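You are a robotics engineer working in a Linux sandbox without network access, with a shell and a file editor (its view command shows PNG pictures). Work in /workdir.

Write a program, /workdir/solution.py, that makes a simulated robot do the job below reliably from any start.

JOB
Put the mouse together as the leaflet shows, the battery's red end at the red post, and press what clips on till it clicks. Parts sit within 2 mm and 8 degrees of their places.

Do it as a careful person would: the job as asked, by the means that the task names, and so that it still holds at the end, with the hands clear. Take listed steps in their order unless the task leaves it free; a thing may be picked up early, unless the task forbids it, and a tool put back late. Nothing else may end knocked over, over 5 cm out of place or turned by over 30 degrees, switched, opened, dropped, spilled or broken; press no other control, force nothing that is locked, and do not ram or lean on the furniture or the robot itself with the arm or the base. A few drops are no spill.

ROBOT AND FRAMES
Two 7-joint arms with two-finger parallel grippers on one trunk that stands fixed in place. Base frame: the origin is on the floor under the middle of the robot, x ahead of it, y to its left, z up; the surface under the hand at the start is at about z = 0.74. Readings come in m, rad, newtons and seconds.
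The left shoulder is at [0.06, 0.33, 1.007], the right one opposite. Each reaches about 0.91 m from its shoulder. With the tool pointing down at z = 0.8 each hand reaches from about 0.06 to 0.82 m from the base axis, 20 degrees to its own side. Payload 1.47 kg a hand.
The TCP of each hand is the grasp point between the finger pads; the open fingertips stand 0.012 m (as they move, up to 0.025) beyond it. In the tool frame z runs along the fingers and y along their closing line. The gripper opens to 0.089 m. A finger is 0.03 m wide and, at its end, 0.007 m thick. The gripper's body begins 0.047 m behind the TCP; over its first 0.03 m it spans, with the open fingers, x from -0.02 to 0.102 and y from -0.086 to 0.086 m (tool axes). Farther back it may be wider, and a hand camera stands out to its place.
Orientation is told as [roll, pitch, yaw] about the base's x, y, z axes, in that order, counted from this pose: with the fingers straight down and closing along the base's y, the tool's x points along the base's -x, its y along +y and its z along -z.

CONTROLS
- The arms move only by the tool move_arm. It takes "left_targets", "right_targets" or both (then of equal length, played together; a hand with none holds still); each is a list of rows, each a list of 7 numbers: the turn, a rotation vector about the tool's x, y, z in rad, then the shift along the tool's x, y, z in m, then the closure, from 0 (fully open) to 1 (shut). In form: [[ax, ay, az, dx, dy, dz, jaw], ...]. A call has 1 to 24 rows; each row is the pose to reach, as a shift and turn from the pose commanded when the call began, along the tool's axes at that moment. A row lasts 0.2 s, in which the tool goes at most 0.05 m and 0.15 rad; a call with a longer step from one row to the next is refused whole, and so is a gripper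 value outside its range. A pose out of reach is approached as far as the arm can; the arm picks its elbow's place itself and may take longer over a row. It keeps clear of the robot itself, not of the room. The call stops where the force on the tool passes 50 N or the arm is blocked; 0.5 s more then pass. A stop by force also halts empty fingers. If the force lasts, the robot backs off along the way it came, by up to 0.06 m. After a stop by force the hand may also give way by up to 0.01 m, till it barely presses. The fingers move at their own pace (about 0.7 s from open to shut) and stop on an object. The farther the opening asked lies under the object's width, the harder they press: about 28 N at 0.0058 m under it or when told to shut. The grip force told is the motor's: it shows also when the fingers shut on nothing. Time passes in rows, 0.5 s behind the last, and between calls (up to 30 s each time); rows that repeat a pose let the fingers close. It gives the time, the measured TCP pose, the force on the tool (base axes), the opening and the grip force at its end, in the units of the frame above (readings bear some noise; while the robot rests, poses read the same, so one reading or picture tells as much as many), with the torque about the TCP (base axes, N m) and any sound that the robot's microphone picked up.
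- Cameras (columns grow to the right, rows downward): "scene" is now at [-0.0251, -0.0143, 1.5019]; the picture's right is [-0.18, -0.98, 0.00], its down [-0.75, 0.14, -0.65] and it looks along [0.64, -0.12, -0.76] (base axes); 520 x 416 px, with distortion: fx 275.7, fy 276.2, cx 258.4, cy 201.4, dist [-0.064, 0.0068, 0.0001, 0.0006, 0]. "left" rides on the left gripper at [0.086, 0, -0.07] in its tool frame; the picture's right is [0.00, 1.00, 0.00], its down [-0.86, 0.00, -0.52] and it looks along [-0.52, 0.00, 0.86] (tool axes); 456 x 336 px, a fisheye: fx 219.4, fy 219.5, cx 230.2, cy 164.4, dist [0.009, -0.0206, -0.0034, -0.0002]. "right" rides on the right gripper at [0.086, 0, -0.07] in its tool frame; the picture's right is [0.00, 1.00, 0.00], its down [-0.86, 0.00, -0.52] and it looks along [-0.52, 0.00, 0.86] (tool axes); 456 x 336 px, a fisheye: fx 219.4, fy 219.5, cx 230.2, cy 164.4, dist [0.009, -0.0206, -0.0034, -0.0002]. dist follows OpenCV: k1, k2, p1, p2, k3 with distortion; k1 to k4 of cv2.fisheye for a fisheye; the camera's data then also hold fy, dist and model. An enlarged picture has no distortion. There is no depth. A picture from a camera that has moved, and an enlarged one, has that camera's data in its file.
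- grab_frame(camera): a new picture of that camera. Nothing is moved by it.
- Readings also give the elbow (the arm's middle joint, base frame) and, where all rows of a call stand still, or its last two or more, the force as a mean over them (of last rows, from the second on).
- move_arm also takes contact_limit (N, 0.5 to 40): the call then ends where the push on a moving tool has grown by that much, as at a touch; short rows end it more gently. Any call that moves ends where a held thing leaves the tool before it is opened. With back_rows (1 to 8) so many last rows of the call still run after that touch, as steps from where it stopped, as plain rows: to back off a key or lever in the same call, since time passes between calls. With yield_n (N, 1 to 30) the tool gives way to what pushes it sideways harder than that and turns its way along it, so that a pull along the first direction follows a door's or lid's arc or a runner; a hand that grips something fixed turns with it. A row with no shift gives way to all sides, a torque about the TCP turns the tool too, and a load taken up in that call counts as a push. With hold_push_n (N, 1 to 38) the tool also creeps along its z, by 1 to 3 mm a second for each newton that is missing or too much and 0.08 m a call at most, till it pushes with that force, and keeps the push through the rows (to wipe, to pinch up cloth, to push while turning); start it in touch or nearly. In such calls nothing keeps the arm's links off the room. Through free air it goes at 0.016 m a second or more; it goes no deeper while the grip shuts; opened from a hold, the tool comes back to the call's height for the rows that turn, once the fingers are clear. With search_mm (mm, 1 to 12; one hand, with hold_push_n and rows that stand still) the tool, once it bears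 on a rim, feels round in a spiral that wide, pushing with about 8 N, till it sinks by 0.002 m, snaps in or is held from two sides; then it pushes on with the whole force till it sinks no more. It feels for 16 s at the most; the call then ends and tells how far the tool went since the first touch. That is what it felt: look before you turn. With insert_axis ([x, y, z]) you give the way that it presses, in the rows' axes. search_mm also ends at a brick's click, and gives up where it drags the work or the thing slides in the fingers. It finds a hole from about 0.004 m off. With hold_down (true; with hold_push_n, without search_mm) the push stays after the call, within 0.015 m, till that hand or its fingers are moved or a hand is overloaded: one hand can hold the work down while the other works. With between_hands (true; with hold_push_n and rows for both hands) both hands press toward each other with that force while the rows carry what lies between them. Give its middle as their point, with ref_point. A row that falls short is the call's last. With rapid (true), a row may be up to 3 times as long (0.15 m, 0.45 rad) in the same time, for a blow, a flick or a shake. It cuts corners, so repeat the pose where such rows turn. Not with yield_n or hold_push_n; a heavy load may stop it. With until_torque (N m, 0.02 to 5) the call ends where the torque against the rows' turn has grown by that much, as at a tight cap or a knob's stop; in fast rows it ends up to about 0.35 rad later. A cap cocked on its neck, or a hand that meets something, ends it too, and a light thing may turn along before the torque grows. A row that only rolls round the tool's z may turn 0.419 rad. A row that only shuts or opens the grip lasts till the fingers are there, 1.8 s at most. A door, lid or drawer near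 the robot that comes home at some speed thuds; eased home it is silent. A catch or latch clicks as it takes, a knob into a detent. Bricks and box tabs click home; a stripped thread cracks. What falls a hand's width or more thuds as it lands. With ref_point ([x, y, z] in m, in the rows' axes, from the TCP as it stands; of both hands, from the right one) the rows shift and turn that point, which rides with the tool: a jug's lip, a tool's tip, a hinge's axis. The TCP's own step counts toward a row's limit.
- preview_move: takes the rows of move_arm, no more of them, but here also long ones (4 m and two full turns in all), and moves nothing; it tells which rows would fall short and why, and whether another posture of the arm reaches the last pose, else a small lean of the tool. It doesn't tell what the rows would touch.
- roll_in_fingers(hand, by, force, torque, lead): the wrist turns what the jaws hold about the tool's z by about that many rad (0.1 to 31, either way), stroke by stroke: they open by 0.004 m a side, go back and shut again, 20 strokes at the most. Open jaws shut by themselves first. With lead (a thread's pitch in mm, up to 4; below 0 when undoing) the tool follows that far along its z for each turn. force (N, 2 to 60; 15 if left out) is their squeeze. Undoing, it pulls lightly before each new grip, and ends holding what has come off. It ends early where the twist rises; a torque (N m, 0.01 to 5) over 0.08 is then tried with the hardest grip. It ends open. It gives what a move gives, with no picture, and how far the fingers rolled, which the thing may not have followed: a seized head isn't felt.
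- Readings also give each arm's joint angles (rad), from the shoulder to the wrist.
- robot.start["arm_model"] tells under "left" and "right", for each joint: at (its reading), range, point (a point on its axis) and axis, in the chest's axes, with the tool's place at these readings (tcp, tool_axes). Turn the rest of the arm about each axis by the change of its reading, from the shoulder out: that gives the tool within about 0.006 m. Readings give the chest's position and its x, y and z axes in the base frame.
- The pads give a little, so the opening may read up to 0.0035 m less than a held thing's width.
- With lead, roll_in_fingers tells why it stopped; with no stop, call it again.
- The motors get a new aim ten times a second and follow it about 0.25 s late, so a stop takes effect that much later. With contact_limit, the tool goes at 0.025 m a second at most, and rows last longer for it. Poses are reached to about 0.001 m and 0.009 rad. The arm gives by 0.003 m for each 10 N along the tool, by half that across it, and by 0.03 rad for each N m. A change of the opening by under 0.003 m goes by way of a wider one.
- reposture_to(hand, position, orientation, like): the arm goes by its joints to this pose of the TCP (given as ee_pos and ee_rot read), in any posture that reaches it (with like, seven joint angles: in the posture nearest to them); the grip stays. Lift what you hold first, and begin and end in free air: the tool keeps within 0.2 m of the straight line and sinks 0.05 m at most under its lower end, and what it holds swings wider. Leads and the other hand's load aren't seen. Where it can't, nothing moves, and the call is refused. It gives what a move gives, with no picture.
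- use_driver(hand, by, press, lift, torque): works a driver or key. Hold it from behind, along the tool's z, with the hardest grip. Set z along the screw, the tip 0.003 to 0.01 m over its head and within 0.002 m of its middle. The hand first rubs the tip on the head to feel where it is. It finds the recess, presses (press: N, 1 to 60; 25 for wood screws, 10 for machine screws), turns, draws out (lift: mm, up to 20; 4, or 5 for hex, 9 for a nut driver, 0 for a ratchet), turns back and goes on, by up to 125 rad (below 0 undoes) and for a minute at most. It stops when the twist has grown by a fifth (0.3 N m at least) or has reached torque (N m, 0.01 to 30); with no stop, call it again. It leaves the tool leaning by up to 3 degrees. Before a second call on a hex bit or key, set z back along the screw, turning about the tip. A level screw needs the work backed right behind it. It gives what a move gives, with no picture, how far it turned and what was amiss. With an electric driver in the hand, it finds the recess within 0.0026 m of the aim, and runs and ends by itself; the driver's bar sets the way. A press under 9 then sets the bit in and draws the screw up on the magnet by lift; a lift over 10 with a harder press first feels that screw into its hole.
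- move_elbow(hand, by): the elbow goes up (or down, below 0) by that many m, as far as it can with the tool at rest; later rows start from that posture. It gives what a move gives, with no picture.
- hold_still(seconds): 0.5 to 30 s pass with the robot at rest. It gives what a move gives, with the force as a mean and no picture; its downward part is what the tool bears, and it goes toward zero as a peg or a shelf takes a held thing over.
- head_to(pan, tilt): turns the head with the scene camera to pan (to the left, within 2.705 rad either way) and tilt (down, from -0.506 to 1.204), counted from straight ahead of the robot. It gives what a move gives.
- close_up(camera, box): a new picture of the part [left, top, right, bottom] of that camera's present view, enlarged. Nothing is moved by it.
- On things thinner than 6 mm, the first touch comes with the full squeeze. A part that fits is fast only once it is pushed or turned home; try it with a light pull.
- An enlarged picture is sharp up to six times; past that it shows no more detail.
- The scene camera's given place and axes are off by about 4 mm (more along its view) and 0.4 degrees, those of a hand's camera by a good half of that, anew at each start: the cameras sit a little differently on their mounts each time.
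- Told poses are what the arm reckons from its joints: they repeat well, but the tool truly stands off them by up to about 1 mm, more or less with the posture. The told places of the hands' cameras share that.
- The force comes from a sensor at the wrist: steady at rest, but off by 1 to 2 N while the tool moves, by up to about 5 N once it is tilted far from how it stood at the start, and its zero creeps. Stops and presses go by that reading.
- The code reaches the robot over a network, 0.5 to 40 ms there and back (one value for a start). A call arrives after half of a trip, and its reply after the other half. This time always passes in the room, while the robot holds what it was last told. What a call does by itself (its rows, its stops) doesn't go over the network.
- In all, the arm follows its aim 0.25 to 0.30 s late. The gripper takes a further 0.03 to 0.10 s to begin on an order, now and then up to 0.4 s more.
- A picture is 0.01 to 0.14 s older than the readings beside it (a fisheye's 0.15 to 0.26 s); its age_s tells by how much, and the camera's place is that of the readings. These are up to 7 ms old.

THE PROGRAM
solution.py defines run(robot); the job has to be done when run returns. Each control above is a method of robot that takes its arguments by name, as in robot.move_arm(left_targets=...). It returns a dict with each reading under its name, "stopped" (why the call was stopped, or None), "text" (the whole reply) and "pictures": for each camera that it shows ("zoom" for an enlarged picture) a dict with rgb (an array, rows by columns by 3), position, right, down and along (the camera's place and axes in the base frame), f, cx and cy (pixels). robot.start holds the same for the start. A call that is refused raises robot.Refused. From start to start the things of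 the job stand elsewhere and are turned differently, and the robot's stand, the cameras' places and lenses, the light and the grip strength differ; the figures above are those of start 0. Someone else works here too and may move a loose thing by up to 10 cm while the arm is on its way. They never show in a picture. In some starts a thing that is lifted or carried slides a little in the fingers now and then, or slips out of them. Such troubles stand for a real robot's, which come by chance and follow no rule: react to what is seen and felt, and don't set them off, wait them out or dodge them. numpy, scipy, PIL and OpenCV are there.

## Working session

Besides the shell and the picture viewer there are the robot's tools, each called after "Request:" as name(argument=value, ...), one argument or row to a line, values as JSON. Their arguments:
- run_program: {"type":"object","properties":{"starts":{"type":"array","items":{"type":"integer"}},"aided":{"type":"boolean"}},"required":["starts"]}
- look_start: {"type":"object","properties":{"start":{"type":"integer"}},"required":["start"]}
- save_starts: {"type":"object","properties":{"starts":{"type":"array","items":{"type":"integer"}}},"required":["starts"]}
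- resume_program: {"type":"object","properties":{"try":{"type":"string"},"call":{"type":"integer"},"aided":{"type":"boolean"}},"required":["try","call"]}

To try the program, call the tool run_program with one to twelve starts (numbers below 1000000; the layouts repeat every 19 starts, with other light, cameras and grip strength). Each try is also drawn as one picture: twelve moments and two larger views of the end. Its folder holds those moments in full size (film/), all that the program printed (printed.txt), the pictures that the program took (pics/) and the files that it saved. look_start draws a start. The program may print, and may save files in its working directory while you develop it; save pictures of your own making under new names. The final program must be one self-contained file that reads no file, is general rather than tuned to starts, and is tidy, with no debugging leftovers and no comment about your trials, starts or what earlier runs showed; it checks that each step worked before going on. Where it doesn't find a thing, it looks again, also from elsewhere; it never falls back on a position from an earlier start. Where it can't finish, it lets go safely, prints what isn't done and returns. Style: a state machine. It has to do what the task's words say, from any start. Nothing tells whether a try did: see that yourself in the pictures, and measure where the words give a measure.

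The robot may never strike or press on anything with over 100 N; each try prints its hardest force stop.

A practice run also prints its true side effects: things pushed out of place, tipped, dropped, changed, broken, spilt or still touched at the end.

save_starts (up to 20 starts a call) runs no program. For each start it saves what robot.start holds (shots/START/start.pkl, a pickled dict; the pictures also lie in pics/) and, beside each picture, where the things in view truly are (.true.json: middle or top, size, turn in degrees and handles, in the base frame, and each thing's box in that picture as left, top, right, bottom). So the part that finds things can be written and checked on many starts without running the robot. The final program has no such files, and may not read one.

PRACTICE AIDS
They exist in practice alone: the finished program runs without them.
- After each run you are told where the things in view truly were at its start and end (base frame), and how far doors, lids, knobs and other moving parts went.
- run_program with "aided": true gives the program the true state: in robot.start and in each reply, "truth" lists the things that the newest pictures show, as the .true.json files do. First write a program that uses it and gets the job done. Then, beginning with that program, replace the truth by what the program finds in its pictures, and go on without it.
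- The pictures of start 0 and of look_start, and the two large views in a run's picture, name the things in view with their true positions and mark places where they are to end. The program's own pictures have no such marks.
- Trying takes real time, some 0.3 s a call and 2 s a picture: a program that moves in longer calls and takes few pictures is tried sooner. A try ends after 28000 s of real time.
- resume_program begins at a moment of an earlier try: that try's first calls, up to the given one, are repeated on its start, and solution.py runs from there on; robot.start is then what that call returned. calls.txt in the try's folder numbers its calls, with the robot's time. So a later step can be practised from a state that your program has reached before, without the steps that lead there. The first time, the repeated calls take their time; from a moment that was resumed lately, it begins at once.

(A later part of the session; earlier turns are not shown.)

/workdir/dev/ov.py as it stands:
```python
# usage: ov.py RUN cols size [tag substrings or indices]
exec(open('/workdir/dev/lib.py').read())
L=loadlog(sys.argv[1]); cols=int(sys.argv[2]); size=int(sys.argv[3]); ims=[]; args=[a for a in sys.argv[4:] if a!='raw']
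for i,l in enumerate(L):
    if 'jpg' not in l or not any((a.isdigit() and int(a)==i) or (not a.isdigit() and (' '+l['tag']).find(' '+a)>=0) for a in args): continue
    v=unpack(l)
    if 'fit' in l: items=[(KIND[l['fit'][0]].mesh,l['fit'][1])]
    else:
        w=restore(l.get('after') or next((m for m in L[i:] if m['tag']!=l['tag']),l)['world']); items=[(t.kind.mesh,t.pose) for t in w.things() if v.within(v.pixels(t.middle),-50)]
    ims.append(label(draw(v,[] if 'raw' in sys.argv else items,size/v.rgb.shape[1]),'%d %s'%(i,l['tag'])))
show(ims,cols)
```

Request:
resume_program(
  try="021_start0",
  call=74,
  aided=true,
)

```text
start 0: the program ran to its end; ended at 690 s after 284 calls; force stops 0; side effects: ms cover pink is still touched; picture: runs/022_start0/film.png
truly, at the start (base frame, m): blue receiver middle [0.618, 0.169, 0.759], turned -79.0 degrees; brass weight middle [0.776, 0.12, 0.759], turned 107.0 degrees; brass weight middle [0.683, 0.186, 0.759], turned 17.0 degrees; yellow lens middle [0.464, -0.149, 0.747], turned -3.0 degrees; mouse circuit board middle [0.572, 0.032, 0.767], turned -90.0 degrees; grey scroll wheel middle [0.732, -0.223, 0.764], turned -90.0 degrees; mouse battery middle [0.735, 0.197, 0.758], turned -128.0 degrees; white speed button middle [0.677, -0.262, 0.763], turned 165.0 degrees; pink button cover middle [0.553, -0.232, 0.761], turned 109.0 degrees; grey button cover middle [0.583, -0.065, 0.761], turned 161.0 degrees; pink palm shell middle [0.565, -0.339, 0.768], turned -156.0 degrees; blue t-shirt middle [0.569, 0.364, 0.773], its own corners (two of the hem, then the upper outer ends) [[0.689, 0.327, 0.746], [0.576, 0.426, 0.746], [0.557, 0.4, 0.745], [0.613, 0.289, 0.745]], the middle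 of its top edge [0.505, 0.388, 0.749], 20% lying open; green t-shirt middle [0.57, -0.572, 0.773], its own corners (two of the hem, then the upper outer ends) [[0.689, -0.609, 0.746], [0.577, -0.51, 0.746], [0.557, -0.536, 0.745], [0.613, -0.647, 0.745]], the middle of its top edge [0.505, -0.548, 0.749], 20% lying open; cream basket middle [0.582, 0.37, 0.77], turned -90.0 degrees; green project board middle [0.637, -0.098, 0.753], turned -90.0 degrees; yellow basket middle [0.582, -0.566, 0.77], turned -90.0 degrees
truly, at the end (base frame, m): blue receiver middle [0.681, -0.068, 0.763], turned -89.0 degrees; brass weight middle [0.65, -0.093, 0.763], turned 137.0 degrees; brass weight middle [0.684, -0.092, 0.763], turned 85.0 degrees; mouse circuit board middle [0.668, -0.127, 0.768], turned -89.0 degrees; grey scroll wheel middle [0.667, -0.137, 0.773], turned -89.0 degrees; mouse battery middle [0.667, -0.076, 0.767], turned -90.0 degrees; red microswitch middle [0.655, -0.131, 0.766], turned -91.0 degrees; red microswitch middle [0.681, -0.131, 0.766], turned -90.0 degrees; white speed button middle [0.667, -0.115, 0.774], turned -90.0 degrees; pink button cover middle [0.686, -0.13, 0.771], turned -90.0 degrees; grey button cover middle [0.583, -0.065, 0.761], turned 161.0 degrees; pink palm shell middle [0.565, -0.339, 0.768], turned -156.0 degrees; black mouse base middle [0.667, -0.098, 0.761], turned -89.0 degrees; green project board middle [0.637, -0.098, 0.753], turned -90.0 degrees; mouse leaflet middle [0.932, -0.098, 0.873], turned -90.0 degrees; blue t-shirt middle [0.569, 0.364, 0.773], its own corners (two of the hem, then the upper outer ends) [[0.689, 0.327, 0.746], [0.576, 0.426, 0.746], [0.557, 0.4, 0.745], [0.613, 0.289, 0.745]], the middle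 of its top edge [0.505, 0.388, 0.749], 20% lying open
[ 327]   plan r>SEAT c4.1 w14.5 lean 0/0 gaps [3.0, 3.0] lift 0
[ 330]     sight 9 take speed button score 6.6 shift [-0.12 -0.11  0.15] turn [ 0.03 -0.02  0.17] open 20.5
[ 332]       free  293 miss [ 1.34 -0.75 -0.97] F [ 0.1 -0.4 -0.1]  floor 12.8
[ 339]     sight 9 carry speed button score 2.8 shift [ 0.09  0.1  -0.01] turn [ 0.87  0.26 -0.42] open 14.9
[ 340]     sight 9 carry lens score 2.7 shift [0.65 0.43 0.06] turn [-0. -0. -0.] open 14.9
[ 343]       touch 303 miss [1.21 0.16 8.65] F [ 0.1 -0.4  0.9]  floor 31.7
[ 348]    call 305 heard: snap
[ 348]       free  305 miss [-0.09 -0.23  1.15] F [ 0.09 -1.    2.8 ]  floor 24.1
[ 352]     sight 9 check speed button score 5.7 shift [0.06 0.01 1.71] turn [ 0.04 -0.17 -0.14] open 21.7
[ 352] === step 10 pink cover call 309
[ 359]   located 2 [ 167.43 -116.74  -12.81] e[  81.1   -4.  -160.6] gap -0.26
[ 370]   plan r>rim[-0.1 -0.4 -0.9] c20.1 w50.5 lean 9/64 gaps [3.0, 1.4] lift 1
[ 377]     sight 10 take pink cover score 4.1 shift [-0.35  0.02 -0.05] turn [ 0.01 -0.02 -0.02] open 56.4
[ 380]       touch 318 miss [ 0.59 -0.6  -0.21] F [-0.4 -0.1  0.2]  floor 0.3
[ 381]       touch 319 miss [ 0.69 -0.7   0.89] F [ 0.1 -0.3 -0.1]  floor 0.2
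[ 394]     sight 10 carry pink cover score 2.6 shift [ 0.48 -0.16  0.59] turn [ 0.57 -2.82 -0.96] open 50.5
[ 395]     sight 10 carry project board score 0.0 shift [ 0.    0.25 -0.  ] turn [ 0.   -0.   -0.03] open 50.5
[ 397]       free  328 miss [0.17 0.88 0.26] F [-0.3 -0.2 -0.3]  floor 1.2
[ 408]   located 2 [  28.87 -183.27  -12.4 ] e[23.8 -7.6 88.5] gap -0.43
[ 411]   plan r>SEAT c10.8 w52.5 lean 25/0 gaps [1.0, 1.4] lift 5
[ 414]     sight 10 take pink cover score 4.0 shift [ 0.13 -0.1  -0.17] turn [-0.01 -0.07  0.01] open 54.9
[ 417]       free  340 miss [0.5  0.79 0.1 ] F [ 0.5 -0.4 -0.1]  floor 1.0
[ 425]     sight 10 carry pink cover score 3.2 shift [-0.46  0.11 -0.17] turn [ 0.02 -0.84 -0.04] open 52.4
[ 425]     sight 10 carry base score 1.5 shift [ 0.22 -0.42 -0.08] turn [-0.    0.   -0.04] open 52.4
[ 429]       free  349 miss [ 0.4  -0.    0.11] F [ 0.6 -0.3  1.8]  floor 10.5 finger 1.9 base [ 8.7 25.1  9. ] box1
[ 433]     sight 10 check pink cover score 3.4 shift [ 0.16 -0.08  0.89] turn [ 1.1  -1.17  0.81] open 56.1
[ 436]    call 356 heard: snap
[ 436]       touch 356 miss [0.61 0.06 8.27] F [-0.  -0.3 -0. ]  floor 32.2
[ 441]       free  357 miss [-0.47  4.6  -3.2 ] F [ 2.28 -3.01 19.4 ] 20.0 floor 28.9
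check: right arm: the arm fell short
[ 443] end
```

```bash
cd /workdir; head -75 runs/022_start0/printed.txt | cut -c1-190
```

```text
[  29]   located 2 [-294.28   69.22    7.08] e[-180.     0.   -38.5] gap 0.13
[  32]   plan r>SEAT c10.3 w13.9 lean 40/40 gaps [3.0, 1.4] lift 4
[  39]     sight 1 take battery score 3.8 shift [-0.29 -0.28  0.01] turn [-0.   -0.    0.18] open 20.1
[  41]       free  85 miss [ 1.33  0.58 -0.03] F [ 0.  -0.   0.1]  floor 3.4
[  52]     sight 1 carry battery score 2.6 shift [ 0.49 -0.01  0.03] turn [ 0.6   1.3  -0.79] open 13.9
[  52]     sight 1 carry base score 2.0 shift [0.   0.1  0.06] turn [ 0.   -0.    0.06] open 13.9
[  58]       free  97 miss [0.52 0.2  1.3 ] F [ 0.1 -0.5  2.9]  floor 13.0
[  62]     sight 1 check battery score 0.3 shift [-0.08  0.13  2.1 ] turn [ 0.12 -0.14  0.35] open 16.7
[  62] === step 2 weight call 101
[  76]   located 2 [-283.95   17.45    8.16] e[ 0.   0.  82.3] gap -0.34
[  77]   plan l>SEAT c5.1 w12.0 lean 20/20 gaps [3.0, 2.0] lift 0
[  83]     sight 2 take weight score 5.0 shift [ 0.26 -0.08  0.07] turn [ 0.   -0.01  0.01] open 18.0
[  85]       free  113 miss [0.43 0.4  0.17] F [ 0.3 -0.1  0.1]  floor 7.6
[  97]     sight 2 carry weight score 3.8 shift [ 0.08 -0.   -1.  ] turn [-0.02 -0.2  -0.01] open 12.1
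[  98]     sight 2 carry base score 1.9 shift [ 0.73 -0.05  0.12] turn [-0.01 -0.   -0.19] open 12.1
[ 102]       free  126 miss [0.   0.15 1.07] F [-0.2  0.   1.2]  floor 10.7 finger 1.0 base [-14.7  14.4   9. ] box1
[ 108]     sight 2 check weight score 3.8 shift [ 0.11 -0.    0.86] turn [-0.78  4.08  0.09] open 16.7
[ 108] === step 3 weight call 130
[ 116]   located 2 [-217.31  110.15    8.56] e[-0.  -0.  90.7] gap 0.06
[ 118]   plan l>SEAT c5.1 w12.0 lean 10/10 gaps [3.0, 2.0] lift 0
[ 122]     sight 3 take weight score 5.3 shift [0.06 0.13 0.06] turn [-0.01 -0.    0.01] open 17.7
[ 124]       free  140 miss [-0.07 -0.31 -0.  ] F [ 0.2 -0.1 -0. ]  floor 4.9
[ 132]     sight 3 carry weight score 5.3 shift [ 0.08  0.02 -0.37] turn [-0.27 -0.42 -0.06] open 11.5
[ 133]     sight 3 carry base score 4.3 shift [0.47 0.27 0.2 ] turn [-0.02 -0.   -0.23] open 11.5
[ 137]       free  149 miss [-0.03  0.01  1.08] F [0.3 0.4 1.6]  floor 9.0 finger 2.2 base [  1.2 -25.2   9. ] box0
[ 140]     sight 3 check weight score 4.3 shift [ 0.09  0.02 -0.03] turn [-1.24  2.22 -0.04] open 15.5
[ 140] === step 4 lens call 153
[ 151]   located 2 [  50.06 -203.52  -10.68] e[-0.  -0.  86.5] gap 0.32
[ 152]   plan r>SEAT c7.5 w9.9 lean 0/0 gaps [3.0, 1.0] lift 0
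[ 156]     sight 4 take lens score 4.7 shift [ 0.04  0.19 -0.12] turn [0.01 0.01 0.  ] open 16.4
[ 157]       free  164 miss [ 0.28 -0.6  -0.36] F [ 0.2 -0.1  0.2]  floor 5.4
[ 166]     sight 4 carry lens score 6.1 shift [ 0.16 -0.05 -0.28] turn [ 0.28 -0.51 -0.34] open 9.9
[ 167]     sight 4 carry base score 4.9 shift [ 0.45 -0.04  0.02] turn [ 0.05 -0.   -0.05] open 9.9
[ 171]       touch 177 miss [-0.16 -0.47  1.7 ] F [-0.9  -0.19  0.7 ]  floor 9.6 finger 0.6 base [ 48.6 -12.7   9. ] box1
[ 173]       free  178 miss [0.44 0.03 1.6 ] F [-0.  -0.4  3.1]  floor 9.3 finger 0.3 base [ 47.5 -11.4   9. ] box1
[ 177]     sight 4 check lens score 5.1 shift [0.07 0.08 1.44] turn [ 0.11 -0.4   0.38] open 12.1
[ 177] === step 5 circuit board call 182
[ 185]   located 2 [-130.33  -94.38    7.89] e[-0. -0. -0.] gap 7.89
[ 186]   plan r>SEAT c4.8 w13.7 lean 20/20 gaps [3.0, 3.0] lift 0
[ 192]     sight 5 take circuit board score 9.8 shift [ 0.06 -0.05  0.04] turn [ 0.01 -0.05 -0.07] open 19.2
[ 194]       free  192 miss [-0.03 -0.33  0.1 ] F [ 0.3 -0.1 -0.1]  floor 13.3
[ 201]     sight 5 carry circuit board score 4.2 shift [ 0.11 -0.13  0.01] turn [ 0.13  0.82 -0.14] open 13.6
[ 202]     sight 5 carry base score 2.8 shift [ 0.35  0.11 -0.02] turn [0.02 0.   0.06] open 13.6
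[ 207]       free  201 miss [0.19 0.06 0.94] F [ 0.4 -0.8  1.9]  floor 14.9
[ 211]     sight 5 check circuit board score 7.6 shift [0.07 0.19 0.63] turn [ 0.69 -0.08  0.64] open 20.1
[ 211] === step 6 microswitch call 205
[ 221]   located 2 [-157.96   16.79    0.39] e[ -0.  -0. 110.] gap 0.39
[ 221]   plan l>SEAT c8.0 w12.7 lean 20/20 gaps [3.0, 1.4] lift 0
[ 227]     sight 6 take microswitch score 6.4 shift [ 0.06 -0.    0.02] turn [ 0.02 -0.05  0.03] open 19.2
[ 228]       free  217 miss [ 0.05 -0.68 -0.69] F [0.2 0.6 0. ]  floor 4.7
[ 235]     sight 6 carry microswitch score 5.5 shift [ 0.03 -0.19 -0.05] turn [-0.16  0.93 -0.05] open 12.7
[ 236]     sight 6 carry circuit board score 4.7 shift [0.47 0.33 0.1 ] turn [-0.01  0.    0.06] open 12.7
[ 240]    call 226 heard: snap
[ 240]       free  226 miss [-0.15 -0.54  0.68] F [0.2 0.8 1.8]  floor 15.2 finger 1.0 circuit board [41.2 13.5 13.6] box0
[ 244]     sight 6 check microswitch score 4.2 shift [-0.09 -0.01  0.16] turn [ 0.02 -1.56  0.47] open 15.5
[ 244] === step 7 microswitch call 230
[ 255]   located 2 [-37.23 135.34 -10.81] e[-0. -0. 90.] gap 0.19
[ 255]   plan r>SEAT c9.0 w5.7 lean 30/30 gaps [3.0, 1.4] lift 0
[ 258]     sight 7 take microswitch score 4.8 shift [ 0.17 -0.45  0.04] turn [-0.    0.   -0.25] open 11.2
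[ 260]       free  241 miss [ 0.93 -0.74 -2.15] F [-0.2 -0.4  0.4]  floor 3.5
[ 270]     sight 7 carry microswitch score 2.5 shift [ 0.09  0.18 -0.09] turn [-0.09  0.32  0.23] open 5.6
[ 271]     sight 7 carry circuit board score 2.5 shift [-0.61  0.4  -0.06] turn [-0.   -0.    0.07] open 5.6
[ 276]    call 255 heard: snap
[ 276]       free  255 miss [0.77 0.11 1.25] F [-0.5 -0.7  3.5]  floor 15.6 finger 0.5 lens [20.4 -3.1 17.4] box0
[ 281]     sight 7 check microswitch score 4.7 shift [0.1  0.01 2.88] turn [ 0.03  2.67 -0.68] open 8.1
[ 281] === step 8 scroll wheel call 259
[ 299]   located 3 [125.82  64.52  12.94] e[-0.  -0.  -0.2] gap 2.94
[ 300]   plan r>SEAT c6.8 w6.6 lean 0/0 gaps [1.4, 2.0] lift 1
[ 304]     sight 8 take scroll wheel score 1.0 shift [ 0.07  0.31 -0.05] turn [-0.   -0.    0.16] open 10.5
[ 306]       free  270 miss [ 1.15 -0.7  -1.11] F [-0.2  0.   0.7]  floor 16.2 finger -0.1 wheel stand [120.   71.8  16.3] box0
[ 312]     sight 8 carry scroll wheel score 2.2 shift [0.3  0.02 0.15] turn [-0.1   0.79  0.14] open 6.5
[ 313]     sight 8 carry circuit board score 9.1 shift [0.67 0.13 0.08] turn [-0.   0.   0.2] open 6.5
[ 317]       free  280 miss [ 0.73 -0.44 -0.34] F [-2.1   0.51  1.7 ]  floor 27.5 finger 2.3 circuit board [34.1  6.3 25.3] box0
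[ 320]     sight 8 check scroll wheel score -0.3 shift [ 0.03 -0.03  1.59] turn [ 2.87 -0.05  1.28] open 10.9
[ 320] === step 9 speed button call 284
```

View /workdir/runs/022_start0/film.png

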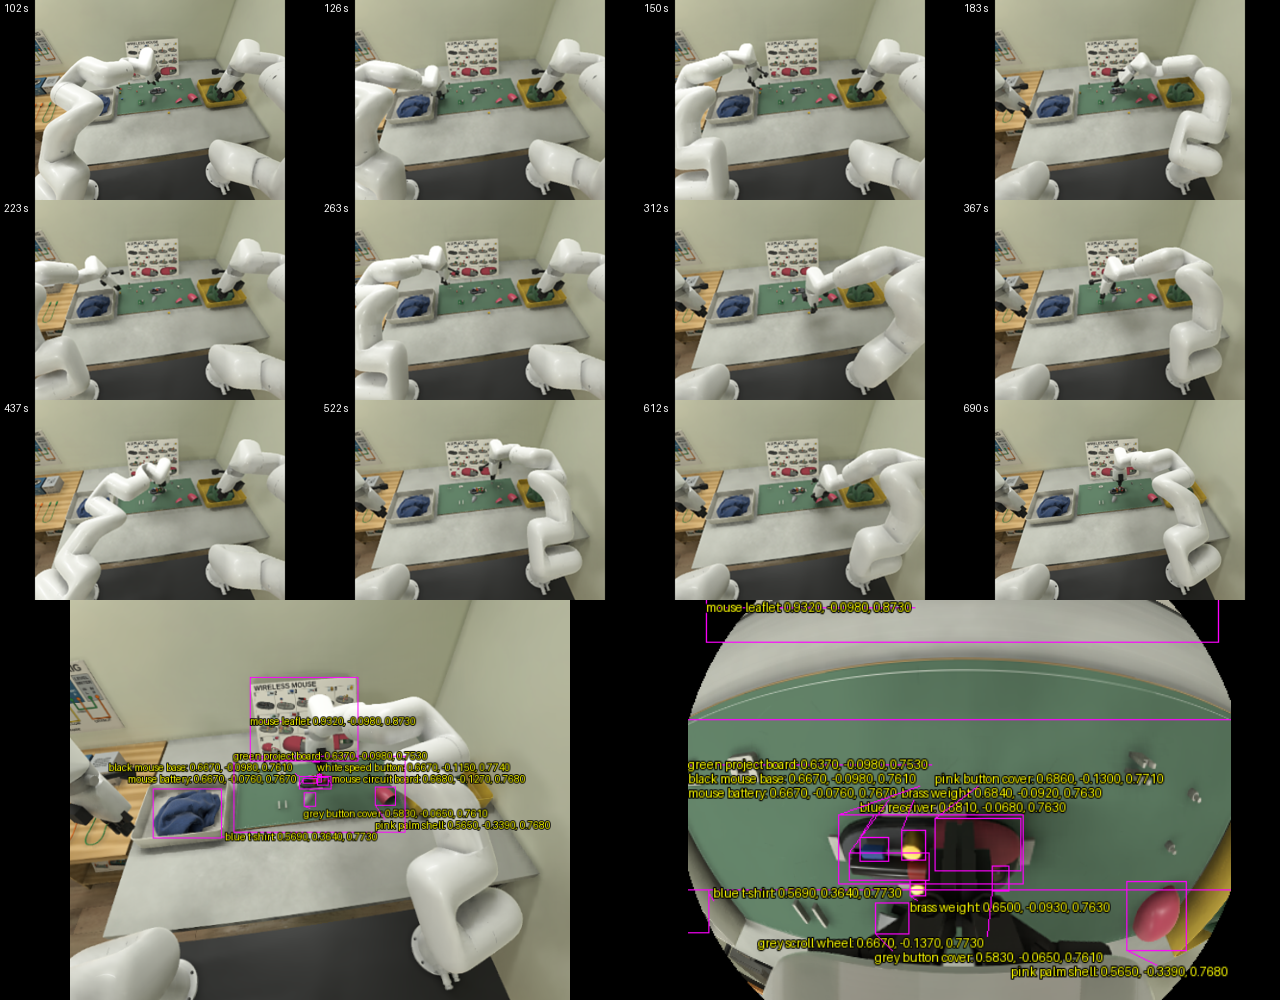

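```bash
cd /workdir; python dev/ov.py 022_start0 4 400 "1 check" "2 check" "4 check" "7 check" "8 check" "9 check" "10 check" "8 take" raw; grep -n "snap" -r runs/022_start0/calls.txt | head -3
```

```text
(no output)
```

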